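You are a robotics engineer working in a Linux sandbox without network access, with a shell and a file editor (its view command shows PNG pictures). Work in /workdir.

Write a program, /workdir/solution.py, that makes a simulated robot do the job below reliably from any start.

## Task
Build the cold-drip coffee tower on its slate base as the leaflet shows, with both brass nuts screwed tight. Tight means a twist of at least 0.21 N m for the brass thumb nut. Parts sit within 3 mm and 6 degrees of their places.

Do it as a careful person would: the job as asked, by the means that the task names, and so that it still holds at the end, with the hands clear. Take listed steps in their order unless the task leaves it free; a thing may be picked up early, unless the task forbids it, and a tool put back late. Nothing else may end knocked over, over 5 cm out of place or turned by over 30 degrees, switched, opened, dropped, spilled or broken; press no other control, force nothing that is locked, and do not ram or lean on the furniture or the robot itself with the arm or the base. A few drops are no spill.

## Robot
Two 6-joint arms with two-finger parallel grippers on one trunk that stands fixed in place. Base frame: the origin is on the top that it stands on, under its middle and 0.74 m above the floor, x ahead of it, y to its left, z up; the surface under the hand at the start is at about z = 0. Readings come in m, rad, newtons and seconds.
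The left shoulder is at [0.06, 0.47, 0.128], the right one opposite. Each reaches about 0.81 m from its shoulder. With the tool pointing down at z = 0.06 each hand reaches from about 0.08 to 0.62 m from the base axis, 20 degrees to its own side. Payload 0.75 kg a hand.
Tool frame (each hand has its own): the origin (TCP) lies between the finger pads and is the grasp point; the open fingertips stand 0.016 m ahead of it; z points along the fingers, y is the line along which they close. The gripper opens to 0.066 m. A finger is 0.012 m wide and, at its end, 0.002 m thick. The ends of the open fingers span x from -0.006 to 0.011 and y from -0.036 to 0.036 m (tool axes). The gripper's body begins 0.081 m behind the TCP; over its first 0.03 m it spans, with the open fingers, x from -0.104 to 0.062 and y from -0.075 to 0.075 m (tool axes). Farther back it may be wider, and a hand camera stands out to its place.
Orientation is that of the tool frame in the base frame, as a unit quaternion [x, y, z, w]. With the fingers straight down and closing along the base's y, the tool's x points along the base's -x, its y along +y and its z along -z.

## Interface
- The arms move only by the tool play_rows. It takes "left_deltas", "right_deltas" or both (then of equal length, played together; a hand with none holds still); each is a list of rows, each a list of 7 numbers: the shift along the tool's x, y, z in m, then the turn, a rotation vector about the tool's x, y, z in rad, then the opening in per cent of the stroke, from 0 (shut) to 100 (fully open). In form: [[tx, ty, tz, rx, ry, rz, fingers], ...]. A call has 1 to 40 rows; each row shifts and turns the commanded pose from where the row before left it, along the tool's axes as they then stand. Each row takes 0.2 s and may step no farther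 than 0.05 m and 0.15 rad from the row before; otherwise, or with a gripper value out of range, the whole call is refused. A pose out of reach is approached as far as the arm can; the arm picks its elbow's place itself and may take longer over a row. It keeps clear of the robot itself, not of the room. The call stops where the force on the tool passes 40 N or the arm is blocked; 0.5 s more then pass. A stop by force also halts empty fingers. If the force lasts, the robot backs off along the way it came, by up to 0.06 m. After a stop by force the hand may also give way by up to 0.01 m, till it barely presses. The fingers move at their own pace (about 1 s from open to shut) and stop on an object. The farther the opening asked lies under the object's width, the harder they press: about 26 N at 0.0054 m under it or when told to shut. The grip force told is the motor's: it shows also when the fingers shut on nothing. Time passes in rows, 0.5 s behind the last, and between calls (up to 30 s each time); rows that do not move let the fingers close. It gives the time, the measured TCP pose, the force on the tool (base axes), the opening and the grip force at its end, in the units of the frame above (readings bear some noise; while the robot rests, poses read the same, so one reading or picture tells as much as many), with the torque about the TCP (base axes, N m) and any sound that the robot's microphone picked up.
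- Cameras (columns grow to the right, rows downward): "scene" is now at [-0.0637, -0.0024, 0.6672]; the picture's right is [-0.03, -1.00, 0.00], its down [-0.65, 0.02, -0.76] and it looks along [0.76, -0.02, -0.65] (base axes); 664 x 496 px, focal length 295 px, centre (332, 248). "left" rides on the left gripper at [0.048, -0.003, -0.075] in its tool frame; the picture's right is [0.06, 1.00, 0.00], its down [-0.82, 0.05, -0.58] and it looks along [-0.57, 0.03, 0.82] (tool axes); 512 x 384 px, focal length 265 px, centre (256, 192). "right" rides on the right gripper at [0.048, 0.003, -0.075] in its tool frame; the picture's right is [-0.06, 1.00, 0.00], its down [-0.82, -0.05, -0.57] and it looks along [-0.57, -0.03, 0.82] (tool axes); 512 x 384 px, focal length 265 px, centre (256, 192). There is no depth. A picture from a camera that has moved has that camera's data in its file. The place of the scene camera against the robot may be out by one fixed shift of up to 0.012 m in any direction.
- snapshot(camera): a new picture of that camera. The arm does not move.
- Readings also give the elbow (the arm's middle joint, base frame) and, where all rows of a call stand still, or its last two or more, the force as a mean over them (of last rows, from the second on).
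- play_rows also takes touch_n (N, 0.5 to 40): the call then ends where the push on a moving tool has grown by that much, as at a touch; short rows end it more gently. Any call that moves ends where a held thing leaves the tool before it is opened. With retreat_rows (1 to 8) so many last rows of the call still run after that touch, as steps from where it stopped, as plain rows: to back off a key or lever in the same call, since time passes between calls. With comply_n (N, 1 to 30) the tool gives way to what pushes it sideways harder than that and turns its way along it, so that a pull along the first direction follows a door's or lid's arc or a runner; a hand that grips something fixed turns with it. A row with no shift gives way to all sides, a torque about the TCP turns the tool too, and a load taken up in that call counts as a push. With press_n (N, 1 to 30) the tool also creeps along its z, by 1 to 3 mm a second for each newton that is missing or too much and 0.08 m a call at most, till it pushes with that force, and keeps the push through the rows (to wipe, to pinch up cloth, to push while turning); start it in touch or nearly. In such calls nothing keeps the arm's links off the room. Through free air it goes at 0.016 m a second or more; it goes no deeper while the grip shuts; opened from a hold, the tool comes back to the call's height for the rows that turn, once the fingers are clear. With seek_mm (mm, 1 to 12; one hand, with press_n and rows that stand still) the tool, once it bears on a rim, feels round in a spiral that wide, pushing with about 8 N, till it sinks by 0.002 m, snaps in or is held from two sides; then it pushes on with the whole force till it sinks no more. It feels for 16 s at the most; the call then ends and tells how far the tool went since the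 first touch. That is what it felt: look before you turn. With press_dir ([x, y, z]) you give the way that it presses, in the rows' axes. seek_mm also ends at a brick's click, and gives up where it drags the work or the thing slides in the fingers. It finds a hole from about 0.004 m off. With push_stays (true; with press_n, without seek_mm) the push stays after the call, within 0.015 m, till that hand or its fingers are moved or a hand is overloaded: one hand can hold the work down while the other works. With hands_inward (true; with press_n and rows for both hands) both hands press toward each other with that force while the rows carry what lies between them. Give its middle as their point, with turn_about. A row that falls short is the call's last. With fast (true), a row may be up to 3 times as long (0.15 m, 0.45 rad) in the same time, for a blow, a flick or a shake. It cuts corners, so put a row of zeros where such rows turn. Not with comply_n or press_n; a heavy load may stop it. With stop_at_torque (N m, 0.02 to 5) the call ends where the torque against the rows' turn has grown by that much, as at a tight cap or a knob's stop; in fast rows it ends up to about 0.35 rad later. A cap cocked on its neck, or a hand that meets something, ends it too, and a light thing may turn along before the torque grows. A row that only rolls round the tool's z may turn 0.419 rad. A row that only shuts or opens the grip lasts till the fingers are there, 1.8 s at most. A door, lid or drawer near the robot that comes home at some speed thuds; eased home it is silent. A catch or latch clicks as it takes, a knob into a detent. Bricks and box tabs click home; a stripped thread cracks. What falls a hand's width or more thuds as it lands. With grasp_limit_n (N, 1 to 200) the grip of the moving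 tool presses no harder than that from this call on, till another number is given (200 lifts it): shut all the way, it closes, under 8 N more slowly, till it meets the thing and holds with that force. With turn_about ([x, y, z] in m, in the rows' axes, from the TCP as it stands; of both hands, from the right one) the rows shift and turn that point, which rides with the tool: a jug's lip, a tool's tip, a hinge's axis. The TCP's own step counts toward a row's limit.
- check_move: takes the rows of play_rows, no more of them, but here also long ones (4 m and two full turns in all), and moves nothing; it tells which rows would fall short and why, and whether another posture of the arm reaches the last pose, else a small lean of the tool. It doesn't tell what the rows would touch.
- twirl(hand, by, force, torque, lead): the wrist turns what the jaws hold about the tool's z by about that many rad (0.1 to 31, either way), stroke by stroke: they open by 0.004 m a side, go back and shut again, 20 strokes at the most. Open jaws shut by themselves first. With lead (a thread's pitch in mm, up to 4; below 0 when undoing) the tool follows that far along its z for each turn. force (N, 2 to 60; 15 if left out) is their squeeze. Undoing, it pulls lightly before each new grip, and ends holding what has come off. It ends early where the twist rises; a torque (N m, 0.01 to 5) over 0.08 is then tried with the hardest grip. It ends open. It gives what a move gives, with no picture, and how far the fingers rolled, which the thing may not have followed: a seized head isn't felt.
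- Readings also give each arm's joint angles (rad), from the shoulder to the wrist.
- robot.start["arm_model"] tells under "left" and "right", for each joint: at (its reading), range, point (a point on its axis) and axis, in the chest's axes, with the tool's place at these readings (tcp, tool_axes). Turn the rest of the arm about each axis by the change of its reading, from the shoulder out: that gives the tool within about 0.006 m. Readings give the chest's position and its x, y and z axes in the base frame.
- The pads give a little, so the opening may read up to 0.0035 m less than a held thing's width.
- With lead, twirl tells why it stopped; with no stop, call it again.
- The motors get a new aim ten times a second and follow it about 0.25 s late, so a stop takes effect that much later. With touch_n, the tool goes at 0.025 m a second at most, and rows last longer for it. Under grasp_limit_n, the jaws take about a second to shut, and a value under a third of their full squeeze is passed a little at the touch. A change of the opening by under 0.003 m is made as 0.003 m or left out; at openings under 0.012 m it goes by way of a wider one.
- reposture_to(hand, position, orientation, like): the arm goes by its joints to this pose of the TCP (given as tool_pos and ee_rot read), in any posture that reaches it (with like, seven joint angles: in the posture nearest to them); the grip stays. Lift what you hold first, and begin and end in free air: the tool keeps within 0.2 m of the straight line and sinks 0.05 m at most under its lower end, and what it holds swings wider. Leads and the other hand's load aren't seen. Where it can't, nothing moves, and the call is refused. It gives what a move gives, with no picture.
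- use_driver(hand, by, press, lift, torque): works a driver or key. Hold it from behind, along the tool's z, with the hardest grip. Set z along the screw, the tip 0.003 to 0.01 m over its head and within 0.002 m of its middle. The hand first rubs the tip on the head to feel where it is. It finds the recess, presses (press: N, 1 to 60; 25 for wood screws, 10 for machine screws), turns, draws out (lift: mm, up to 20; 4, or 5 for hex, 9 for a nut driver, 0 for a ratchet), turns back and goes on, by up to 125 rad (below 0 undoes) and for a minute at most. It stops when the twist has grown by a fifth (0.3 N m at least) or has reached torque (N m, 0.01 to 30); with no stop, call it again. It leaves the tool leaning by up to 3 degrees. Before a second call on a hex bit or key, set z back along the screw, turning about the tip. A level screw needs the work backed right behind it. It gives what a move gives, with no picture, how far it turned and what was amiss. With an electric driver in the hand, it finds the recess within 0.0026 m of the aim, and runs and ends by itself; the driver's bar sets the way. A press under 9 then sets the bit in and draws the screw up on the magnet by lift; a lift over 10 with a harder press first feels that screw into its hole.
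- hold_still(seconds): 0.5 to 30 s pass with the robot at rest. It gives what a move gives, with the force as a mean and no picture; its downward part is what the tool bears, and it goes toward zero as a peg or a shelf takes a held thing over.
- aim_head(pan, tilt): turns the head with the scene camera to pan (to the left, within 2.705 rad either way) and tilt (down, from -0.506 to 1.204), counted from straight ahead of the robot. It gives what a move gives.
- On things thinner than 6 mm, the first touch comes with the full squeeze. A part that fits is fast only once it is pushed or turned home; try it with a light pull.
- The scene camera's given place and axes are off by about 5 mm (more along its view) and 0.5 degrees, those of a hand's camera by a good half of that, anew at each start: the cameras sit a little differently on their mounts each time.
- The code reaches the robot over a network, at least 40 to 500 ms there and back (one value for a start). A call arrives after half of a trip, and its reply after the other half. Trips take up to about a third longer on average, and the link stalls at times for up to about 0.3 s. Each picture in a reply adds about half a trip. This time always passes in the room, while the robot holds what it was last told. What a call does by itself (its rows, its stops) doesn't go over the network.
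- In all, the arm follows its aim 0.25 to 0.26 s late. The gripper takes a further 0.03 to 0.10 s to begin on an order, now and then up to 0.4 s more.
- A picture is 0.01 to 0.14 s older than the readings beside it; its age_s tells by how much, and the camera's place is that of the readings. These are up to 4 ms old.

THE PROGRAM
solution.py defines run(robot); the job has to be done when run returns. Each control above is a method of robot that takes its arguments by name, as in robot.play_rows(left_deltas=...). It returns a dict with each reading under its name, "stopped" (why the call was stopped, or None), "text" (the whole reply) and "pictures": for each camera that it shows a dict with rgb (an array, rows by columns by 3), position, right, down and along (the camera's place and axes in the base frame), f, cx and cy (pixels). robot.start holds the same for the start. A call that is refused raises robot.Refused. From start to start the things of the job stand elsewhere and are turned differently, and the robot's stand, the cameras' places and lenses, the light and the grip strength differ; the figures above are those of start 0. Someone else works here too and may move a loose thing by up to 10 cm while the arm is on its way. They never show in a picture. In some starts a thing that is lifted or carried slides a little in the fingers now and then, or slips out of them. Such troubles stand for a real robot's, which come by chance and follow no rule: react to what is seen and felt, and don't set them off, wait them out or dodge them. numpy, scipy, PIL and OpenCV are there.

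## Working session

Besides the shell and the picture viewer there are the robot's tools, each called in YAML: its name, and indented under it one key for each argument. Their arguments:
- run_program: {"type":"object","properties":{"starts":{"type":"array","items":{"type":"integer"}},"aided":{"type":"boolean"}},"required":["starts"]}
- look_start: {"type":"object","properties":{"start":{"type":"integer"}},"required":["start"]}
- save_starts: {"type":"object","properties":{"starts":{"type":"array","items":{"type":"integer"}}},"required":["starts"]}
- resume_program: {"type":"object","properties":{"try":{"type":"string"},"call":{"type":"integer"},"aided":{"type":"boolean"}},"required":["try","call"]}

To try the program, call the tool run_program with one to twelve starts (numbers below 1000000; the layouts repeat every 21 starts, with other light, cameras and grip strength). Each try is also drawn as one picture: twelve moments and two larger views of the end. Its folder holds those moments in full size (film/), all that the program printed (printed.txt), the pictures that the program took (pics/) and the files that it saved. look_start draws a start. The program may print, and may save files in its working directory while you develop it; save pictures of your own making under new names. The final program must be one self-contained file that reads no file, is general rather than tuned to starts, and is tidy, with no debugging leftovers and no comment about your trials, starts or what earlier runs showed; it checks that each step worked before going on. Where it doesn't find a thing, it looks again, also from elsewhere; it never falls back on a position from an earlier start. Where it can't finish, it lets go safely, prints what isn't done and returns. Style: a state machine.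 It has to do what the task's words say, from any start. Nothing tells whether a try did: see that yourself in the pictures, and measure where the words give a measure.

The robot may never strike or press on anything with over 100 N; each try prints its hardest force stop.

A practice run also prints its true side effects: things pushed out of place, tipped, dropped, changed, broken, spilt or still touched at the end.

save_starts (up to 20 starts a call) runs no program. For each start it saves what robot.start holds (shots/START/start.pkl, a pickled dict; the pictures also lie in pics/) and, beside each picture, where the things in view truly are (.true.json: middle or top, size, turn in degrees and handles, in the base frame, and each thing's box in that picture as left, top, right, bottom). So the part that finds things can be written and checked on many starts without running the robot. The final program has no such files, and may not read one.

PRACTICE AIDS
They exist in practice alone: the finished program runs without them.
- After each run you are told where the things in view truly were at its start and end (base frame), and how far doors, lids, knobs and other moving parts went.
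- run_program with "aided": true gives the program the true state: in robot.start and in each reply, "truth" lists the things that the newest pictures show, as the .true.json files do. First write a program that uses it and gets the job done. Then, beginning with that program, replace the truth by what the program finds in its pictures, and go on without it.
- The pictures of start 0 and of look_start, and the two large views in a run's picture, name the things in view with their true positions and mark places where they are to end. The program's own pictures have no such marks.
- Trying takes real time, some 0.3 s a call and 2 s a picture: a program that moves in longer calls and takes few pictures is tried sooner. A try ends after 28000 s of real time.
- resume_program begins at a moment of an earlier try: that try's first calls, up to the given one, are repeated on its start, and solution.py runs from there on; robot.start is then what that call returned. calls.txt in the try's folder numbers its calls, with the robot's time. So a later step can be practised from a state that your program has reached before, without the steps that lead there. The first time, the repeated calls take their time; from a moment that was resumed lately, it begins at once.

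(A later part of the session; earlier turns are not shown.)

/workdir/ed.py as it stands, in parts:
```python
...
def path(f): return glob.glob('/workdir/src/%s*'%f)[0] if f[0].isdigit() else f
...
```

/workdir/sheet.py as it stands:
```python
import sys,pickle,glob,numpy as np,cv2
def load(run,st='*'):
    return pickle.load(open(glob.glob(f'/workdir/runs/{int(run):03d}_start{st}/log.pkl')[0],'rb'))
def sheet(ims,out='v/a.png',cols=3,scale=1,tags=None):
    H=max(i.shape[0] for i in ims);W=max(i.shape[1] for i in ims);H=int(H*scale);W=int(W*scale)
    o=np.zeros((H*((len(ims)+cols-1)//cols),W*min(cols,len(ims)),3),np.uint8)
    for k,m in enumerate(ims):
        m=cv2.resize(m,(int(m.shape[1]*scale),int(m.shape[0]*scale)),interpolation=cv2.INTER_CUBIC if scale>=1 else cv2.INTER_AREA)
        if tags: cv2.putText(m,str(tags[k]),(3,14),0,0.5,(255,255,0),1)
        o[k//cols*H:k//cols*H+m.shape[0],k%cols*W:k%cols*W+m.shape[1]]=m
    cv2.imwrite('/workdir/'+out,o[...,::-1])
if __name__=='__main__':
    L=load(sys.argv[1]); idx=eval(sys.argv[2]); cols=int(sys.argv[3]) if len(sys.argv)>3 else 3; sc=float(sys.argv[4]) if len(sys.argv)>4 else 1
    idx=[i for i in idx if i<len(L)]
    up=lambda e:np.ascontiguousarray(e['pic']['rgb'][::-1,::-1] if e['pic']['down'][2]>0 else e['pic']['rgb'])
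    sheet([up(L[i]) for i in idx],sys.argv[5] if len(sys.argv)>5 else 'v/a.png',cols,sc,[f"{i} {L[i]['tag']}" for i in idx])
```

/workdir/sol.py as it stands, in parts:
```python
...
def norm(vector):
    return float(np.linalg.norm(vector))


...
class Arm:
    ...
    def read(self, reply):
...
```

run_program:
  starts: [62,63,65,67,68,69,70,71,72,74]

```text
start 62: the program ran to its end; ended at 2819 s after 913 calls; force stops 0; side effects: none; picture: runs/058_start62/film.png
truly, at the start (base frame, m): slate tower base middle [0.526, 0.097, 0.013], turned -9.0 degrees; cherry post middle [0.51, -0.304, 0.026], turned 96.0 degrees; cherry post middle [0.505, -0.254, 0.026], turned 96.0 degrees; wide tower shelf middle [0.504, -0.184, 0.021], turned -174.0 degrees; narrow tower shelf middle [0.496, -0.104, 0.021], turned -174.0 degrees; amber glass carafe middle [0.213, 0.448, 0.032], turned -66.0 degrees; china funnel middle [0.44, 0.252, 0.024], turned 101.0 degrees; glass brewing beaker middle [0.264, 0.34, 0.027], turned 4.0 degrees; steel coffee sieve middle [0.422, 0.349, 0.029], turned 101.0 degrees; drip spreader middle [0.524, 0.268, 0.022], turned 101.0 degrees; brass dripper middle [0.403, 0.445, 0.031], turned 101.0 degrees; blue water globe middle [0.305, 0.467, 0.042], turned -168.0 degrees; cherry globe stopper middle [0.487, 0.461, 0.022], turned 101.0 degrees; brass thumb nut middle [0.5, 0.52, 0.009], turned -151.0 degrees; brass thumb nut middle [0.5, 0.394, 0.017], turned 101.0 degrees; tower glassware board middle [0.417, 0.348, 0.021], turned 101.0 degrees
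truly, at the end (base frame, m): slate tower base middle [0.405, 0.051, 0.013], turned 8.0 degrees; cherry post middle [0.341, 0.042, 0.119], turned 5.0 degrees; cherry post middle [0.469, 0.06, 0.119], turned 8.0 degrees; wide tower shelf middle [0.405, 0.051, 0.132], turned -172.0 degrees; narrow tower shelf middle [0.405, 0.051, 0.211], turned -171.0 degrees; amber glass carafe middle [0.406, 0.052, 0.052], turned -40.0 degrees; china funnel middle [0.405, 0.052, 0.083], turned -18.0 degrees; glass brewing beaker middle [0.405, 0.052, 0.128], turned 125.0 degrees; steel coffee sieve middle [0.405, 0.052, 0.141], turned 125.0 degrees; drip spreader middle [0.405, 0.052, 0.166], turned 92.0 degrees; brass dripper middle [0.406, 0.051, 0.21], turned 6.0 degrees; blue water globe middle [0.406, 0.051, 0.254], turned -148.0 degrees; cherry globe stopper middle [0.406, 0.052, 0.294], turned 107.0 degrees; brass thumb nut middle [0.341, 0.042, 0.226], turned -163.0 degrees; brass thumb nut middle [0.469, 0.06, 0.226], turned 6.0 degrees; small red t-shirt middle [0.578, -0.638, 0.039], its own corners (two of the hem, then the upper outer ends) [[0.622, -0.624, 0.007], [0.581, -0.625, 0.005], [0.519, -0.576, 0.005], [0.617, -0.735, 0.005]], the middle of its top edge [0.528, -0.662, 0.011], 20% lying open
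The post is in place.
The post is in place.
The carafe is in place.
The funnel is in place.
The wide shelf is in place.
The beaker is in place.
The sieve is in place.
The spreader is in place.
The narrow shelf is in place.
The nut is in place.
The nut is in place.
The dripper is in place.
The globe is in place.
The stopper is in place.
The tower is built.

start 63: the program ran to its end; ended at 3044 s after 1014 calls; force stops 1, the hardest at 40 N; side effects: none; picture: runs/058_start63/film.png
truly, at the start (base frame, m): slate tower base middle [0.469, -0.029, 0.013], turned 146.0 degrees; cherry post middle [0.479, -0.411, 0.026], turned 93.0 degrees; cherry post middle [0.477, -0.361, 0.026], turned 93.0 degrees; wide tower shelf middle [0.48, -0.291, 0.021], turned -177.0 degrees; narrow tower shelf middle [0.475, -0.211, 0.021], turned -177.0 degrees; amber glass carafe middle [0.41, 0.149, 0.04], turned 92.0 degrees; china funnel middle [0.5, 0.151, 0.024], turned 92.0 degrees; glass brewing beaker middle [0.407, 0.247, 0.032], turned 92.0 degrees; steel coffee sieve middle [0.497, 0.249, 0.029], turned 92.0 degrees; drip spreader middle [0.624, 0.136, 0.021], turned 25.0 degrees; brass dripper middle [0.494, 0.347, 0.031], turned 92.0 degrees; blue water globe middle [0.384, 0.379, 0.042], turned -147.0 degrees; cherry globe stopper middle [0.579, 0.35, 0.022], turned 92.0 degrees; brass thumb nut middle [0.583, 0.222, 0.017], turned 92.0 degrees; brass thumb nut middle [0.581, 0.282, 0.017], turned 92.0 degrees; coffee tower leaflet middle [0.197, -0.036, 0.133], turned 86.0 degrees
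truly, at the end (base frame, m): slate tower base middle [0.419, -0.055, 0.013], turned 169.0 degrees; cherry post middle [0.355, -0.042, 0.119], turned -13.0 degrees; cherry post middle [0.482, -0.067, 0.119], turned -12.0 degrees; wide tower shelf middle [0.419, -0.054, 0.132], turned 169.0 degrees; narrow tower shelf middle [0.419, -0.055, 0.212], turned 169.0 degrees; amber glass carafe middle [0.419, -0.054, 0.052], turned 93.0 degrees; china funnel middle [0.419, -0.054, 0.083], turned -42.0 degrees; glass brewing beaker middle [0.419, -0.054, 0.128], turned -86.0 degrees; steel coffee sieve middle [0.419, -0.055, 0.141], turned 92.0 degrees; drip spreader middle [0.418, -0.055, 0.166], turned 11.0 degrees; brass dripper middle [0.418, -0.054, 0.211], turned 94.0 degrees; blue water globe middle [0.418, -0.054, 0.255], turned 109.0 degrees; cherry globe stopper middle [0.419, -0.055, 0.294], turned 101.0 degrees; brass thumb nut middle [0.355, -0.043, 0.226], turned 84.0 degrees; small red t-shirt middle [0.494, -0.75, 0.039], its own corners (two of the hem, then the upper outer ends) [[0.54, -0.743, 0.007], [0.499, -0.737, 0.005], [0.446, -0.679, 0.005], [0.517, -0.851, 0.005]], the middle of its top edge [0.441, -0.765, 0.011], 20% lying open; wash tray middle [0.491, -0.756, 0.016], turned 92.0 degrees
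HAUL: the left arm fell short: stopped in row 7 (left hand): the force on the tool passed its limit at 40 N (the readings are from after the stop); the commanded pose is now the measured one
The post is in place.
The post is in place.
The carafe is in place.
TAKE: the nut is not where it was
The funnel is in place.
The wide shelf is in place.
The beaker is in place.
The sieve is in place.
The spreader is in place.
The narrow shelf is in place.
TAKE: the stopper is not where it was
The nut is in place.
The nut is in place.
The dripper is in place.
The globe is in place.
The stopper is in place.
The tower is built.

start 65: the program ran to its end; ended at 3316 s after 1085 calls; force stops 1, the hardest at 40 N; side effects: none; picture: runs/058_start65/film.png
truly, at the start (base frame, m): slate tower base middle [0.443, -0.109, 0.013], turned 95.0 degrees; cherry post middle [0.402, -0.525, 0.026], turned 88.0 degrees; cherry post middle [0.403, -0.475, 0.026], turned 88.0 degrees; wide tower shelf middle [0.412, -0.405, 0.021], turned 178.0 degrees; narrow tower shelf middle [0.415, -0.325, 0.021], turned 178.0 degrees; amber glass carafe middle [0.361, 0.094, 0.036], turned -23.0 degrees; china funnel middle [0.513, 0.07, 0.024], turned 80.0 degrees; glass brewing beaker middle [0.32, 0.293, 0.023], turned -40.0 degrees; steel coffee sieve middle [0.53, 0.167, 0.029], turned 80.0 degrees; drip spreader middle [0.597, 0.055, 0.022], turned 80.0 degrees; brass dripper middle [0.555, 0.226, 0.03], turned -111.0 degrees; blue water globe middle [0.49, 0.29, 0.042], turned -101.0 degrees; cherry globe stopper middle [0.631, 0.248, 0.022], turned 80.0 degrees; brass thumb nut middle [0.576, 0.323, 0.014], turned 162.0 degrees; brass thumb nut middle [0.63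, 0.192, 0.017], turned -107.0 degrees; coffee tower leaflet middle [0.157, -0.136, 0.133], turned 75.0 degrees
truly, at the end (base frame, m): slate tower base middle [0.408, -0.107, 0.013], turned 28.0 degrees; cherry post middle [0.465, -0.077, 0.119], turned 27.0 degrees; cherry post middle [0.351, -0.138, 0.119], turned 25.0 degrees; wide tower shelf middle [0.408, -0.107, 0.132], turned 28.0 degrees; narrow tower shelf middle [0.408, -0.107, 0.211], turned -151.0 degrees; amber glass carafe middle [0.409, -0.107, 0.052], turned -7.0 degrees; china funnel middle [0.41, -0.108, 0.083], turned 176.0 degrees; glass brewing beaker middle [0.408, -0.108, 0.128], turned 14.0 degrees; steel coffee sieve middle [0.407, -0.107, 0.141], turned -21.0 degrees; drip spreader middle [0.407, -0.107, 0.166], turned 49.0 degrees; brass dripper middle [0.407, -0.107, 0.21], turned 127.0 degrees; blue water globe middle [0.407, -0.107, 0.254], turned -67.0 degrees; cherry globe stopper middle [0.408, -0.106, 0.295], turned 94.0 degrees; brass thumb nut middle [0.465, -0.077, 0.226], turned 58.0 degrees; brass thumb nut middle [0.351, -0.138, 0.226], turned -105.0 degrees; small red t-shirt middle [0.326, -0.811, 0.039], its own corners (two of the hem, then the upper outer ends) [[0.372, -0.814, 0.007], [0.333, -0.8, 0.005], [0.293, -0.732, 0.005], [0.328, -0.915, 0.005]], the middle of its top edge [0.271, -0.816, 0.011], 20% lying open
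HAUL: the right arm fell short: stopped in row 9 (right hand): the force on the tool passed its limit at 40 N (the readings are from after the stop); the commanded pose is now the measured one
HAUL: a straight move leaves the arm's reach
The post is in place.
The post is in place.
The carafe is in place.
The funnel is in place.
The wide shelf is in place.
The beaker is in place.
The sieve is in place.
The spreader is in place.
PUT: the narrow shelf has slipped out of the hand
The narrow shelf is in place.
The nut is in place.
The nut is in place.
The dripper is in place.
The globe is in place.
The stopper is in place.
The tower is built.

start 67: the program ran to its end; ended at 2972 s after 1030 calls; force stops 0; side effects: none; picture: runs/058_start67/film.png
truly, at the start (base frame, m): slate tower base middle [0.55, -0.033, 0.013], turned -114.0 degrees; cherry post middle [0.464, -0.417, 0.026], turned 86.0 degrees; cherry post middle [0.468, -0.367, 0.026], turned 86.0 degrees; wide tower shelf middle [0.48, -0.297, 0.021], turned 176.0 degrees; narrow tower shelf middle [0.486, -0.218, 0.021], turned 176.0 degrees; amber glass carafe middle [0.429, 0.153, 0.04], turned 88.0 degrees; china funnel middle [0.519, 0.151, 0.024], turned 88.0 degrees; glass brewing beaker middle [0.432, 0.251, 0.032], turned 88.0 degrees; steel coffee sieve middle [0.594, 0.425, 0.02], turned 78.0 degrees; drip spreader middle [0.604, 0.148, 0.022], turned 88.0 degrees; brass dripper middle [0.468, 0.319, 0.025], turned -68.0 degrees; blue water globe middle [0.405, 0.339, 0.042], turned 126.0 degrees; cherry globe stopper middle [0.61, 0.344, 0.022], turned 88.0 degrees; brass thumb nut middle [0.606, 0.216, 0.017], turned 88.0 degrees; brass thumb nut middle [0.608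, 0.276, 0.017], turned 88.0 degrees; coffee tower leaflet middle [0.2, 0.006, 0.133], turned 90.0 degrees
truly, at the end (base frame, m): slate tower base middle [0.435, 0.0, 0.013], turned -167.0 degrees; cherry post middle [0.498, 0.015, 0.119], turned 12.0 degrees; cherry post middle [0.372, -0.015, 0.119], turned 12.0 degrees; wide tower shelf middle [0.435, 0.0, 0.132], turned -167.0 degrees; narrow tower shelf middle [0.435, 0.0, 0.212], turned -166.0 degrees; amber glass carafe middle [0.435, 0.0, 0.052], turned 134.0 degrees; china funnel middle [0.435, 0.0, 0.083], turned -6.0 degrees; glass brewing beaker middle [0.435, 0.001, 0.128], turned 160.0 degrees; steel coffee sieve middle [0.436, 0.001, 0.141], turned 72.0 degrees; drip spreader middle [0.436, 0.001, 0.166], turned 70.0 degrees; brass dripper middle [0.436, 0.0, 0.211], turned 62.0 degrees; blue water globe middle [0.435, 0.001, 0.255], turned 152.0 degrees; cherry globe stopper middle [0.435, 0.0, 0.294], turned 65.0 degrees; brass thumb nut middle [0.373, -0.015, 0.226], turned 35.0 degrees; small red t-shirt middle [0.46, -0.749, 0.039], its own corners (two of the hem, then the upper outer ends) [[0.506, -0.744, 0.007], [0.466, -0.736, 0.005], [0.416, -0.675, 0.005], [0.477, -0.851, 0.005]], the middle of its top edge [0.406, -0.761, 0.011], 20% lying open; wash tray middle [0.456, -0.755, 0.016], turned 88.0 degrees
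The post is in place.
The post is in place.
The carafe is in place.
The funnel is in place.
The wide shelf is in place.
The beaker is in place.
The sieve is in place.
The spreader is in place.
The narrow shelf is in place.
The nut is in place.
The nut is in place.
TAKE: the dripper is not where it was
The dripper is in place.
The globe is in place.
The stopper is in place.
The tower is built.

start 68: the program ran to its end; ended at 2569 s after 920 calls; force stops 0; side effects: none; picture: runs/058_start68/film.png
truly, at the start (base frame, m): slate tower base middle [0.5, 0.047, 0.013], turned -164.0 degrees; cherry post middle [0.442, -0.348, 0.026], turned 79.0 degrees; cherry post middle [0.451, -0.298, 0.026], turned 79.0 degrees; wide tower shelf middle [0.471, -0.231, 0.021], turned 169.0 degrees; narrow tower shelf middle [0.486, -0.152, 0.021], turned 169.0 degrees; amber glass carafe middle [0.326, 0.199, 0.032], turned -154.0 degrees; china funnel middle [0.493, 0.22, 0.024], turned 89.0 degrees; glass brewing beaker middle [0.323, 0.293, 0.026], turned -91.0 degrees; steel coffee sieve middle [0.495, 0.318, 0.029], turned 89.0 degrees; drip spreader middle [0.578, 0.218, 0.022], turned 89.0 degrees; brass dripper middle [0.497, 0.416, 0.031], turned 89.0 degrees; blue water globe middle [0.389, 0.484, 0.027], turned 47.0 degrees; cherry globe stopper middle [0.582, 0.414, 0.022], turned 89.0 degrees; brass thumb nut middle [0.632, 0.282, 0.01], turned -173.0 degrees; brass thumb nut middle [0.58, 0.346, 0.017], turned 89.0 degrees; coffee tower leaflet middle [0.174, 0.056, 0.133], turned 89.0 degrees
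truly, at the end (base frame, m): slate tower base middle [0.394, 0.03, 0.013], turned -167.0 degrees; cherry post middle [0.457, 0.044, 0.119], turned 12.0 degrees; cherry post middle [0.331, 0.015, 0.119], turned 10.0 degrees; wide tower shelf middle [0.393, 0.03, 0.132], turned -167.0 degrees; narrow tower shelf middle [0.393, 0.03, 0.212], turned -166.0 degrees; amber glass carafe middle [0.393, 0.03, 0.052], turned -102.0 degrees; china funnel middle [0.393, 0.031, 0.083], turned -15.0 degrees; glass brewing beaker middle [0.393, 0.03, 0.128], turned 9.0 degrees; steel coffee sieve middle [0.394, 0.03, 0.141], turned 93.0 degrees; drip spreader middle [0.394, 0.03, 0.166], turned 97.0 degrees; brass dripper middle [0.394, 0.029, 0.211], turned 101.0 degrees; blue water globe middle [0.395, 0.029, 0.255], turned -65.0 degrees; cherry globe stopper middle [0.394, 0.028, 0.294], turned 71.0 degrees; brass thumb nut middle [0.331, 0.015, 0.226], turned 63.0 degrees; small red t-shirt middle [0.443, -0.68, 0.039], its own corners (two of the hem, then the upper outer ends) [[0.489, -0.675, 0.007], [0.448, -0.668, 0.005], [0.399, -0.607, 0.005], [0.461, -0.782, 0.005]], the middle of its top edge [0.389, -0.693, 0.011], 20% lying open; wash tray middle [0.439, -0.686, 0.016], turned 89.0 degrees
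The post is in place.
The post is in place.
The carafe is in place.
The funnel is in place.
The wide shelf is in place.
The beaker is in place.
The sieve is in place.
The spreader is in place.
The narrow shelf is in place.
TAKE: the nut has slipped out of the hand
The nut is in place.
The nut is in place.
The dripper is in place.
The globe is in place.
The stopper is in place.
The tower is built.

start 69: the program ran to its end; ended at 2485 s after 889 calls; force stops 0; side effects: none; picture: runs/058_start69/film.png
truly, at the start (base frame, m): slate tower base middle [0.503, 0.037, 0.013], turned 106.0 degrees; cherry post middle [0.535, -0.369, 0.026], turned 82.0 degrees; cherry post middle [0.542, -0.32, 0.026], turned 82.0 degrees; wide tower shelf middle [0.558, -0.251, 0.021], turned 172.0 degrees; narrow tower shelf middle [0.568, -0.172, 0.021], turned 172.0 degrees; amber glass carafe middle [0.368, 0.176, 0.04], turned 68.0 degrees; china funnel middle [0.635, 0.023, 0.015], turned 39.0 degrees; glass brewing beaker middle [0.36, 0.308, 0.032], turned 102.0 degrees; steel coffee sieve middle [0.448, 0.327, 0.029], turned 102.0 degrees; drip spreader middle [0.551, 0.249, 0.022], turned 102.0 degrees; brass dripper middle [0.446, 0.453, 0.03], turned -131.0 degrees; blue water globe middle [0.343, 0.444, 0.042], turned -26.0 degrees; cherry globe stopper middle [0.51, 0.44, 0.022], turned 102.0 degrees; brass thumb nut middle [0.537, 0.315, 0.017], turned 102.0 degrees; brass thumb nut middle [0.331, 0.365, 0.017], turned -119.0 degrees; coffee tower leaflet middle [0.198, -0.054, 0.133], turned 103.0 degrees
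truly, at the end (base frame, m): slate tower base middle [0.436, 0.021, 0.013], turned 96.0 degrees; cherry post middle [0.443, -0.043, 0.119], turned 4.0 degrees; cherry post middle [0.429, 0.085, 0.119], turned 5.0 degrees; wide tower shelf middle [0.436, 0.021, 0.132], turned -84.0 degrees; narrow tower shelf middle [0.436, 0.021, 0.212], turned -83.0 degrees; amber glass carafe middle [0.435, 0.021, 0.052], turned 24.0 degrees; china funnel middle [0.435, 0.021, 0.083], turned 103.0 degrees; glass brewing beaker middle [0.436, 0.021, 0.128], turned 30.0 degrees; steel coffee sieve middle [0.436, 0.02, 0.141], turned 50.0 degrees; drip spreader middle [0.436, 0.02, 0.166], turned 70.0 degrees; brass dripper middle [0.436, 0.021, 0.211], turned -115.0 degrees; blue water globe middle [0.435, 0.021, 0.255], turned 7.0 degrees; cherry globe stopper middle [0.435, 0.022, 0.295], turned 79.0 degrees; brass thumb nut middle [0.429, 0.085, 0.226], turned 3.0 degrees; brass thumb nut middle [0.442, -0.043, 0.226], turned 75.0 degrees; small red t-shirt middle [0.627, -0.656, 0.039], its own corners (two of the hem, then the upper outer ends) [[0.671, -0.641, 0.007], [0.629, -0.643, 0.005], [0.567, -0.595, 0.005], [0.668, -0.752, 0.005]], the middle of its top edge [0.578, -0.681, 0.011], 20% lying open
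The post is in place.
The post is in place.
The carafe is in place.
The funnel is in place.
The wide shelf is in place.
The beaker is in place.
The sieve is in place.
The spreader is in place.
The narrow shelf is in place.
The nut is in place.
The nut is in place.
The dripper is in place.
The globe is in place.
The stopper is in place.
The tower is built.

start 70: the program ran to its end; ended at 2697 s after 909 calls; force stops 0; side effects: none; picture: runs/058_start70/film.png
truly, at the start (base frame, m): slate tower base middle [0.503, -0.029, 0.013], turned -16.0 degrees; cherry post middle [0.505, -0.408, 0.026], turned 93.0 degrees; cherry post middle [0.502, -0.358, 0.026], turned 93.0 degrees; wide tower shelf middle [0.505, -0.288, 0.021], turned -177.0 degrees; narrow tower shelf middle [0.501, -0.208, 0.021], turned -177.0 degrees; amber glass carafe middle [0.401, 0.127, 0.04], turned -24.0 degrees; china funnel middle [0.659, -0.001, 0.015], turned 85.0 degrees; glass brewing beaker middle [0.44, 0.259, 0.032], turned 90.0 degrees; steel coffee sieve middle [0.53, 0.26, 0.029], turned 90.0 degrees; drip spreader middle [0.616, 0.162, 0.022], turned 90.0 degrees; brass dripper middle [0.547, 0.432, 0.013], turned 163.0 degrees; blue water globe middle [0.449, 0.387, 0.042], turned 42.0 degrees; cherry globe stopper middle [0.614, 0.358, 0.022], turned 90.0 degrees; brass thumb nut middle [0.673, 0.273, 0.009], turned -153.0 degrees; brass thumb nut middle [0.601, 0.306, 0.017], turned 81.0 degrees; coffee tower leaflet middle [0.223, 0.055, 0.133], turned 86.0 degrees
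truly, at the end (base frame, m): slate tower base middle [0.441, -0.043, 0.013], turned -4.0 degrees; cherry post middle [0.506, -0.047, 0.119], turned -4.0 degrees; cherry post middle [0.377, -0.039, 0.119], turned -6.0 degrees; wide tower shelf middle [0.442, -0.042, 0.132], turned 176.0 degrees; narrow tower shelf middle [0.441, -0.043, 0.211], turned 177.0 degrees; amber glass carafe middle [0.442, -0.042, 0.052], turned -53.0 degrees; china funnel middle [0.441, -0.042, 0.083], turned 38.0 degrees; glass brewing beaker middle [0.442, -0.042, 0.128], turned 134.0 degrees; steel coffee sieve middle [0.441, -0.042, 0.141], turned 83.0 degrees; drip spreader middle [0.441, -0.042, 0.166], turned 57.0 degrees; brass dripper middle [0.441, -0.042, 0.21], turned 27.0 degrees; blue water globe middle [0.441, -0.042, 0.254], turned 62.0 degrees; cherry globe stopper middle [0.441, -0.042, 0.294], turned 88.0 degrees; brass thumb nut middle [0.377, -0.039, 0.226], turned 121.0 degrees; small red t-shirt middle [0.505, -0.739, 0.039], its own corners (two of the hem, then the upper outer ends) [[0.551, -0.733, 0.007], [0.51, -0.727, 0.005], [0.459, -0.667, 0.005], [0.526, -0.841, 0.005]], the middle of its top edge [0.452, -0.753, 0.011], 20% lying open; wash tray middle [0.501, -0.745, 0.016], turned 90.0 degrees
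The post is in place.
The post is in place.
The carafe is in place.
The funnel is in place.
The wide shelf is in place.
The beaker is in place.
The sieve is in place.
The spreader is in place.
The narrow shelf is in place.
The nut is in place.
The nut is in place.
The dripper is in place.
The globe is in place.
The stopper is in place.
The tower is built.

start 71: the program ran to its end; ended at 3175 s after 1063 calls; force stops 1, the hardest at 40 N; side effects: none; picture: runs/058_start71/film.png
truly, at the start (base frame, m): slate tower base middle [0.56, -0.016, 0.013], turned 25.0 degrees; cherry post middle [0.495, -0.386, 0.026], turned 102.0 degrees; cherry post middle [0.485, -0.337, 0.026], turned 102.0 degrees; wide tower shelf middle [0.477, -0.267, 0.021], turned -168.0 degrees; narrow tower shelf middle [0.46, -0.189, 0.021], turned -168.0 degrees; amber glass carafe middle [0.339, 0.21, 0.04], turned 32.0 degrees; china funnel middle [0.476, 0.183, 0.024], turned 97.0 degrees; glass brewing beaker middle [0.282, 0.37, 0.023], turned 170.0 degrees; steel coffee sieve middle [0.465, 0.28, 0.029], turned 97.0 degrees; drip spreader middle [0.61, 0.183, 0.018], turned -167.0 degrees; brass dripper middle [0.453, 0.377, 0.031], turned 97.0 degrees; blue water globe middle [0.389, 0.431, 0.028], turned 165.0 degrees; cherry globe stopper middle [0.538, 0.387, 0.022], turned 97.0 degrees; brass thumb nut middle [0.553, 0.26, 0.017], turned 97.0 degrees; brass thumb nut middle [0.546, 0.32, 0.017], turned 97.0 degrees; coffee tower leaflet middle [0.171, 0.006, 0.133], turned 93.0 degrees
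truly, at the end (base frame, m): slate tower base middle [0.469, -0.044, 0.013], turned 15.0 degrees; cherry post middle [0.406, -0.062, 0.119], turned 14.0 degrees; cherry post middle [0.531, -0.027, 0.119], turned -75.0 degrees; wide tower shelf middle [0.469, -0.044, 0.132], turned -164.0 degrees; narrow tower shelf middle [0.468, -0.044, 0.211], turned -164.0 degrees; amber glass carafe middle [0.468, -0.044, 0.052], turned 61.0 degrees; china funnel middle [0.469, -0.044, 0.083], turned -20.0 degrees; glass brewing beaker middle [0.469, -0.045, 0.128], turned -147.0 degrees; steel coffee sieve middle [0.468, -0.045, 0.141], turned 131.0 degrees; drip spreader middle [0.468, -0.045, 0.166], turned 160.0 degrees; brass dripper middle [0.469, -0.045, 0.21], turned 139.0 degrees; blue water globe middle [0.469, -0.045, 0.254], turned 77.0 degrees; cherry globe stopper middle [0.469, -0.045, 0.294], turned 109.0 degrees; brass thumb nut middle [0.531, -0.027, 0.226], turned 139.0 degrees; brass thumb nut middle [0.407, -0.062, 0.226], turned 95.0 degrees; small red t-shirt middle [0.55, -0.715, 0.039], its own corners (two of the hem, then the upper outer ends) [[0.595, -0.704, 0.007], [0.553, -0.703, 0.005], [0.496, -0.649, 0.005], [0.582, -0.814, 0.005]], the middle of its top edge [0.498, -0.736, 0.011], 20% lying open
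HAUL: the right arm fell short: stopped in row 8 (right hand): the force on the tool passed its limit at 40 N (the readings are from after the stop); the commanded pose is now the measured one
The post is in place.
The post is in place.
The carafe is in place.
The funnel is in place.
The wide shelf is in place.
The beaker is in place.
The sieve is in place.
The spreader is in place.
The narrow shelf is in place.
The nut is in place.
The nut is in place.
The dripper is in place.
The globe is in place.
The stopper is in place.
The tower is built.

start 72: the program ran to its end; ended at 2647 s after 927 calls; force stops 0; side effects: none; picture: runs/058_start72/film.png
truly, at the start (base frame, m): slate tower base middle [0.493, -0.021, 0.013], turned -162.0 degrees; cherry post middle [0.502, -0.411, 0.026], turned 86.0 degrees; cherry post middle [0.505, -0.361, 0.026], turned 86.0 degrees; wide tower shelf middle [0.516, -0.292, 0.021], turned 176.0 degrees; narrow tower shelf middle [0.521, -0.212, 0.021], turned 176.0 degrees; amber glass carafe middle [0.406, 0.165, 0.04], turned -115.0 degrees; china funnel middle [0.548, 0.191, 0.023], turned -175.0 degrees; glass brewing beaker middle [0.389, 0.286, 0.032], turned 97.0 degrees; steel coffee sieve middle [0.478, 0.297, 0.029], turned 97.0 degrees; drip spreader middle [0.628, 0.108, 0.013], turned 70.0 degrees; brass dripper middle [0.436, 0.43, 0.03], turned -88.0 degrees; blue water globe middle [0.377, 0.383, 0.043], turned 97.0 degrees; cherry globe stopper middle [0.512, 0.429, 0.021], turned -93.0 degrees; brass thumb nut middle [0.598, 0.239, 0.017], turned 21.0 degrees; brass thumb nut middle [0.443, 0.37, 0.017], turned 156.0 degrees; coffee tower leaflet middle [0.196, -0.018, 0.133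], turned 95.0 degrees
truly, at the end (base frame, m): slate tower base middle [0.434, -0.006, 0.013], turned -176.0 degrees; cherry post middle [0.498, -0.002, 0.119], turned 3.0 degrees; cherry post middle [0.369, -0.011, 0.119], turned 2.0 degrees; wide tower shelf middle [0.433, -0.006, 0.132], turned -176.0 degrees; narrow tower shelf middle [0.433, -0.006, 0.211], turned -175.0 degrees; amber glass carafe middle [0.434, -0.006, 0.052], turned -82.0 degrees; china funnel middle [0.434, -0.005, 0.083], turned 85.0 degrees; glass brewing beaker middle [0.433, -0.006, 0.128], turned 178.0 degrees; steel coffee sieve middle [0.433, -0.006, 0.141], turned 131.0 degrees; drip spreader middle [0.432, -0.007, 0.166], turned 40.0 degrees; brass dripper middle [0.433, -0.006, 0.21], turned -99.0 degrees; blue water globe middle [0.433, -0.006, 0.254], turned 125.0 degrees; cherry globe stopper middle [0.433, -0.006, 0.295], turned -97.0 degrees; brass thumb nut middle [0.498, -0.002, 0.226], turned 57.0 degrees; brass thumb nut middle [0.369, -0.011, 0.226], turned 34.0 degrees; small red t-shirt middle [0.564, -0.699, 0.039], its own corners (two of the hem, then the upper outer ends) [[0.609, -0.688, 0.007], [0.567, -0.686, 0.005], [0.51, -0.632, 0.005], [0.596, -0.798, 0.005]], the middle of its top edge [0.513, -0.719, 0.011], 20% lying open
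The post is in place.
The post is in place.
The carafe is in place.
The funnel is in place.
The wide shelf is in place.
The beaker is in place.
The sieve is in place.
The spreader is in place.
The narrow shelf is in place.
The nut is in place.
The nut is in place.
The dripper is in place.
The globe is in place.
The stopper is in place.
The tower is built.

start 74: the program ran to its end; ended at 3122 s after 1047 calls; force stops 1, the hardest at 40 N; side effects: none; picture: runs/058_start74/film.png
truly, at the start (base frame, m): slate tower base middle [0.556, 0.135, 0.013], turned 163.0 degrees; cherry post middle [0.558, -0.317, 0.026], turned 107.0 degrees; cherry post middle [0.543, -0.269, 0.026], turned 107.0 degrees; wide tower shelf middle [0.53, -0.2, 0.021], turned -163.0 degrees; narrow tower shelf middle [0.507, -0.123, 0.021], turned -163.0 degrees; amber glass carafe middle [0.341, 0.237, 0.038], turned 128.0 degrees; china funnel middle [0.48, 0.29, 0.024], turned 100.0 degrees; glass brewing beaker middle [0.287, 0.335, 0.027], turned -79.0 degrees; steel coffee sieve middle [0.463, 0.386, 0.029], turned 100.0 degrees; drip spreader middle [0.564, 0.305, 0.022], turned 100.0 degrees; brass dripper middle [0.445, 0.483, 0.031], turned 100.0 degrees; blue water globe middle [0.326, 0.474, 0.042], turned 171.0 degrees; cherry globe stopper middle [0.529, 0.498, 0.022], turned 100.0 degrees; brass thumb nut middle [0.601, 0.454, 0.014], turned -81.0 degrees; brass thumb nut middle [0.396, 0.464, 0.017], turned 46.0 degrees; tower glassware board middle [0.458, 0.385, 0.021], turned 100.0 degrees
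truly, at the end (base frame, m): slate tower base middle [0.418, 0.002, 0.013], turned -166.0 degrees; cherry post middle [0.356, -0.014, 0.119], turned 12.0 degrees; cherry post middle [0.481, 0.018, 0.119], turned 13.0 degrees; wide tower shelf middle [0.418, 0.003, 0.132], turned -166.0 degrees; narrow tower shelf middle [0.418, 0.002, 0.212], turned -166.0 degrees; amber glass carafe middle [0.418, 0.002, 0.052], turned -157.0 degrees; china funnel middle [0.419, 0.002, 0.083], turned -52.0 degrees; glass brewing beaker middle [0.418, 0.002, 0.128], turned 13.0 degrees; steel coffee sieve middle [0.418, 0.003, 0.141], turned 119.0 degrees; drip spreader middle [0.418, 0.004, 0.166], turned 97.0 degrees; brass dripper middle [0.418, 0.002, 0.211], turned 109.0 degrees; blue water globe middle [0.418, 0.003, 0.255], turned -160.0 degrees; cherry globe stopper middle [0.418, 0.003, 0.295], turned 71.0 degrees; brass thumb nut middle [0.356, -0.013, 0.226], turned -102.0 degrees; small red t-shirt middle [0.609, -0.602, 0.039], its own corners (two of the hem, then the upper outer ends) [[0.653, -0.588, 0.007], [0.612, -0.589, 0.005], [0.551, -0.539, 0.005], [0.647, -0.699, 0.005]], the middle of its top edge [0.559, -0.625, 0.011], 20% lying open; wash tray middle [0.606, -0.609, 0.016], turned 100.0 degrees
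HAUL: the left arm fell short: stopped in row 6 (left hand): the force on the tool passed its limit at 40 N (the readings are from after the stop); the commanded pose is now the measured one
The post is in place.
The post is in place.
The carafe is in place.
The funnel is in place.
The wide shelf is in place.
The beaker is in place.
The sieve is in place.
The spreader is in place.
The narrow shelf is in place.
The nut is in place.
The nut is in place.
The dripper is in place.
The globe is in place.
The stopper is in place.
The tower is built.
```

```bash
cd /workdir; ls runs/058_start63/film; for s in 63 67 68 70 74; do ls runs/058_start$s/pics/*.png | tail -1; done; python3 -c "
import cv2;print(cv2.imread('runs/058_start63/film.png').shape)"
```

```text
00_0s.png
01_57s.png
02_148s.png
03_320s.png
04_492s.png
05_779s.png
06_1087s.png
07_1340s.png
08_1581s.png
09_2054s.png
10_2542s.png
11_3044s.png
runs/058_start63/pics/996_left.png
runs/058_start67/pics/996_left.png
runs/058_start68/pics/977_right.png
runs/058_start70/pics/970_right.png
runs/058_start74/pics/992_right.png
(1000, 1280, 3)
```

View /workdir/runs/058_start63/film.png

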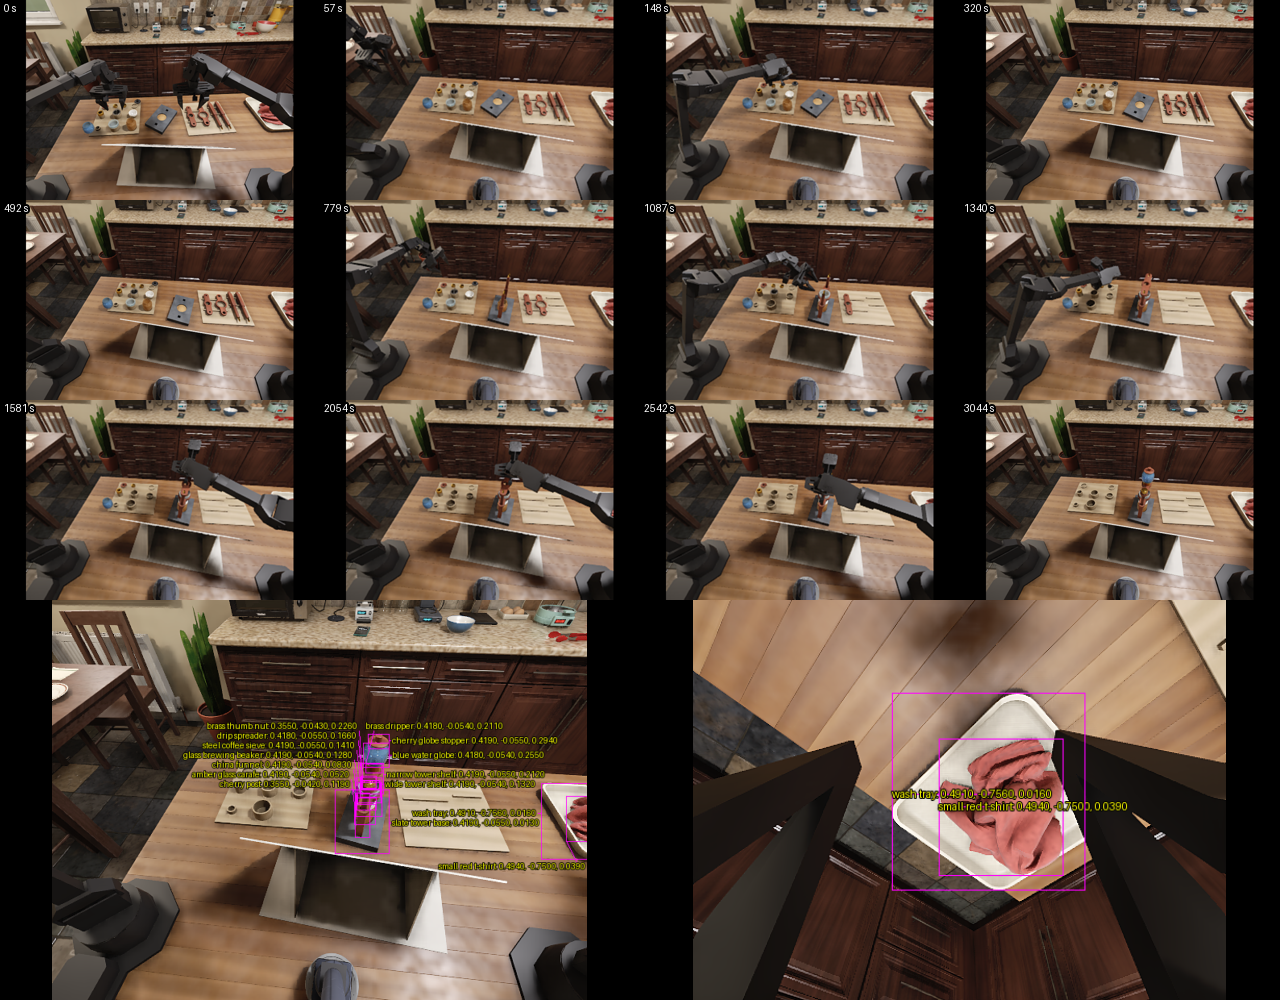

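```bash
cd /workdir; cat > endv.py <<'E'
# crops of the tower's top from the program's last pictures
import sys,glob,json,cv2,os,numpy as np
from sheet import sheet
run=int(sys.argv[1]); B=eval(sys.argv[2]); ims=[];tags=[]
for s,(x,y,yaw) in B.items():
    fs=sorted(glob.glob('runs/%03d_start%d/pics/*.png'%(run,s)),key=lambda f:int(os.path.basename(f).split('_')[0]))[-8:]; o=[]
    ax=np.array([np.cos(np.radians(yaw)),np.sin(np.radians(yaw)),0])
    for f in fs:
        j=json.load(open(f[:-3]+'json')); R=np.array([j['right'],j['down'],j['along']]); c=np.array([x,y,.226])
        P=(np.array([c,c+.085*ax,c-.085*ax])-j['position'])@R.T; px=P[:,:2]/P[:,2:]*j['f']+(j['cx'],j['cy'])
        ok=(P[:,2]>.05).all() and (px>5).all() and (px<(507,379)).all(); d=c-j['position']; d/=np.linalg.norm(d)
        o.append((ok*3-abs(d@ax)-abs(d[2]),f,px[0],.11/P[0,2]*j['f'],j))
    _,f,p,h,j=max(o,key=lambda t:t[0]); m=cv2.imread(f)[...,::-1]; a=np.degrees(np.arctan2(j['right'][2],-j['down'][2]))
    M=cv2.getRotationMatrix2D(tuple(map(float,p)),a,160/h); M[:,2]+=(160,130)-p
    ims.append(cv2.warpAffine((255*(m/255.)**.75).astype(np.uint8),M,(320,320),flags=cv2.INTER_CUBIC)); tags.append('%d %s'%(s,os.path.basename(f)[:-4]))
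sheet(ims,cols=5,tags=tags)
E
python3 endv.py 58 "{62:(.405,.051,8),63:(.419,-.055,169),65:(.408,-.107,28),67:(.435,0,13),68:(.394,.03,13),69:(.436,.021,96),70:(.441,-.043,-4),71:(.469,-.044,15),72:(.434,-.006,4),74:(.418,.002,14)}"
```

```text
(no output)
```

View /workdir/v/a.png

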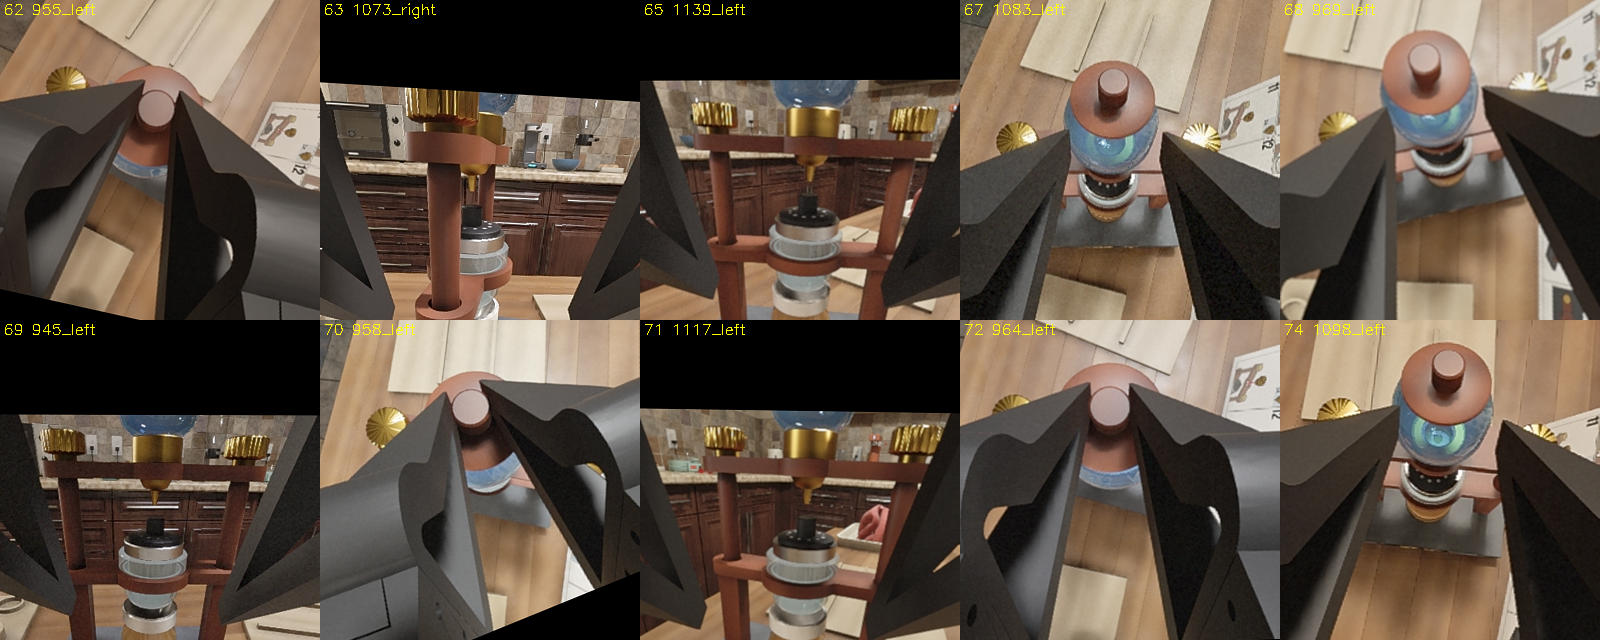

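```bash
cd /workdir; cat > endn.py <<'E'
import sys,glob,json,cv2,os,numpy as np
from sheet import sheet
run=int(sys.argv[1]); B=eval(sys.argv[2]); ims=[];tags=[]
for s,(x,y) in B.items():
    fs=sorted(glob.glob('runs/%03d_start%d/pics/*.png'%(run,s)),key=lambda f:int(os.path.basename(f).split('_')[0])); o=[]
    for f in fs:
        j=json.load(open(f[:-3]+'json')); R=np.array([j['right'],j['down'],j['along']]); c=np.array([x,y,.226]); d=c-j['position']; P=R@d; px=P[:2]/P[2]*j['f']+(j['cx'],j['cy'])
        if .12<P[2]<.18 and abs(px[0]-256)<50 and 40<px[1]<250 and -d[2]/np.linalg.norm(d)<.6: o.append((f,px,.035/P[2]*j['f'],j))
    f,p,h,j=o[-1]; m=cv2.imread(f)[...,::-1]; a=np.degrees(np.arctan2(j['right'][2],-j['down'][2]))
    M=cv2.getRotationMatrix2D(tuple(map(float,p)),a,150/h); M[:,2]+=(150,130)-p
    ims.append(cv2.warpAffine((255*(m/255.)**.75).astype(np.uint8),M,(300,300),flags=cv2.INTER_CUBIC)); tags.append('%d %s'%(s,os.path.basename(f)[:-4]))
sheet(ims,cols=5,tags=tags)
E
python3 endn.py 58 "{63:(.482,-.067),67:(.498,.015),68:(.457,.044),70:(.506,-.047),74:(.481,.018)}"
```

```text
(no output)
```

View /workdir/v/a.png

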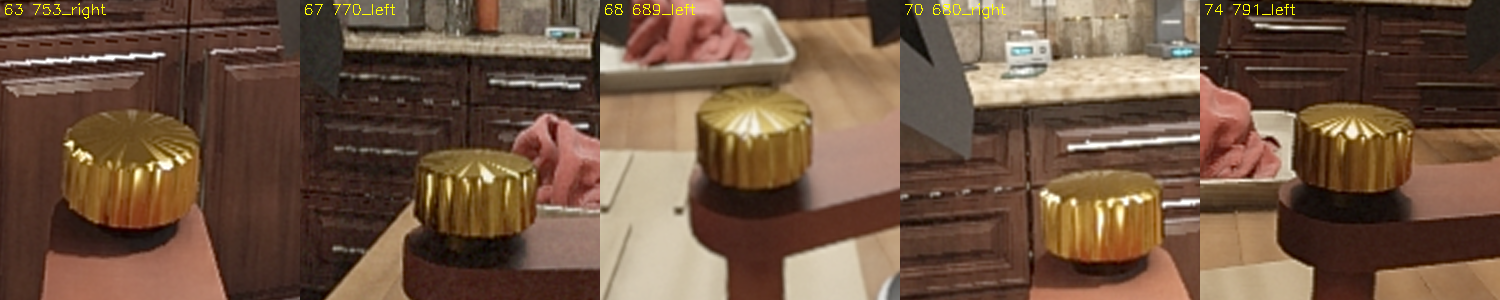

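```bash
cd /workdir; cp /tmp/solution_v2.py good_v2.txt; cp -r src src_v2; grep -h -B5 "PRINT HAUL.*force" runs/03[457]*/log.txt runs/057*/log.txt | grep -v "  ! " | tr -s ' ' | cut -c1-130 | sed 's/the force on.*//' | head -90
```

```text
 166 shove tip [ 434.3 -226.3 23.8] F [14.6 5.4 5.5] lead [40.1 16.3 29.2]
 167 shove tip [ 428.1 -226.2 24.9] F [16. 0.3 9. ] lead [59.2 24.3 26.6]
 168 shove tip [ 423.8 -225.6 25.5] F [15.1 -4.1 11.4] lead [82.9 28.7 27.1]
 169 shove tip [ 420.8 -224.6 25.6] F [16.8 -5. 13.5] lead [87.2 31.1 27.5]
 170 PRINT HAUL: the right arm fell short: stopped in row 8 (right hand): 
--
 195 shove tip [ 415.1 -225. 24.5] F [13.9 0.7 5.1] lead [47.8 18.3 28.5]
 196 shove tip [ 410.3 -224.3 25.3] F [15.7 -2.4 9.8] lead [70.6 27.3 23.6]
 197 shove tip [ 406.3 -223. 25.4] F [12.9 -7.8 13.8] lead [81.4 33.3 22.6]
 198 shove tip [ 405.9 -223.1 25.5] F [ 10.6 -10.9 13.9] lead [90.1 33.8 18.2]
 199 PRINT HAUL: the right arm fell short: stopped in row 7 (right hand): 
```

```bash
cd /workdir; grep -c "limit at" runs/03[457]*/log.txt runs/057*/log.txt runs/036*/printed.txt | grep -v ":0"; for s in 63 65 71 74; do echo "== $s"; grep -n -i "stop\|force" runs/058_start$s/calls.txt | head -3; done; head -c 600 runs/058_start63/printed.txt; python3 - <<'E'
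import pickle,glob,numpy as np
np.set_printoptions(precision=1,suppress=True,linewidth=200)
for d in glob.glob('/workdir/runs/03[457]*')+glob.glob('/workdir/runs/057*'):
    if 'limit at' not in open(d+'/log.txt').read(): continue
    st,rec=pickle.load(open(d+'/rec.pkl','rb'))
    for i,(n,k,r) in enumerate(rec):
        if 'limit at' in str(r['stopped']):
            h=list(k)[0].split('_')[0]; print(d,i,r['stopped'][:60],r[h+'_force'],r[h+'_joint angles'],rec[i-1][2][h+'_joint angles']); print(np.array(k[h+'_deltas'])[:,:6].sum(0)*1e3)
E
```

```text
runs/034_start23/log.txt:4
runs/036_start20/printed.txt:1
runs/036_start44/printed.txt:1
== 63
== 65
== 71
== 74
HAUL: the left arm fell short: stopped in row 7 (left hand): the force on the tool passed its limit at 40 N (the readings are from after the stop); the commanded pose is now the measured one
The post is in place.
The post is in place.
The carafe is in place.
TAKE: the nut is not where it was
The funnel is in place.
The wide shelf is in place.
The beaker is in place.
The sieve is in place.
The spreader is in place.
The narrow shelf is in place.
TAKE: the stopper is not where it was
The nut is in place.
The nut is in place.
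The dripper is in place.
The globe is in place.
The stopper is in place./workdir/runs/034_start23 169 stopped in row 8 (right hand): the force on the tool passed  [1.2, 0.4, 0.7] [0.831, 0.18, 0.0, 2.19, -1.103, 0.468, 1.712] [0.815, 0.166, 0.0, 2.217, -1.148, 0.421, 1.733]
[-7.1 15.   6.5  8.6 -0.5 10.3]
/workdir/runs/034_start23 198 stopped in row 7 (right hand): the force on the tool passed  [2.6, 2.6, 0.2] [0.873, 0.164, 0.0, 2.217, -1.11, 0.497, 1.747] [0.859, 0.148, 0.0, 2.243, -1.145, 0.454, 1.758]
[-8.2 14.7  6.4  9.4 -2.9 13.3]
```

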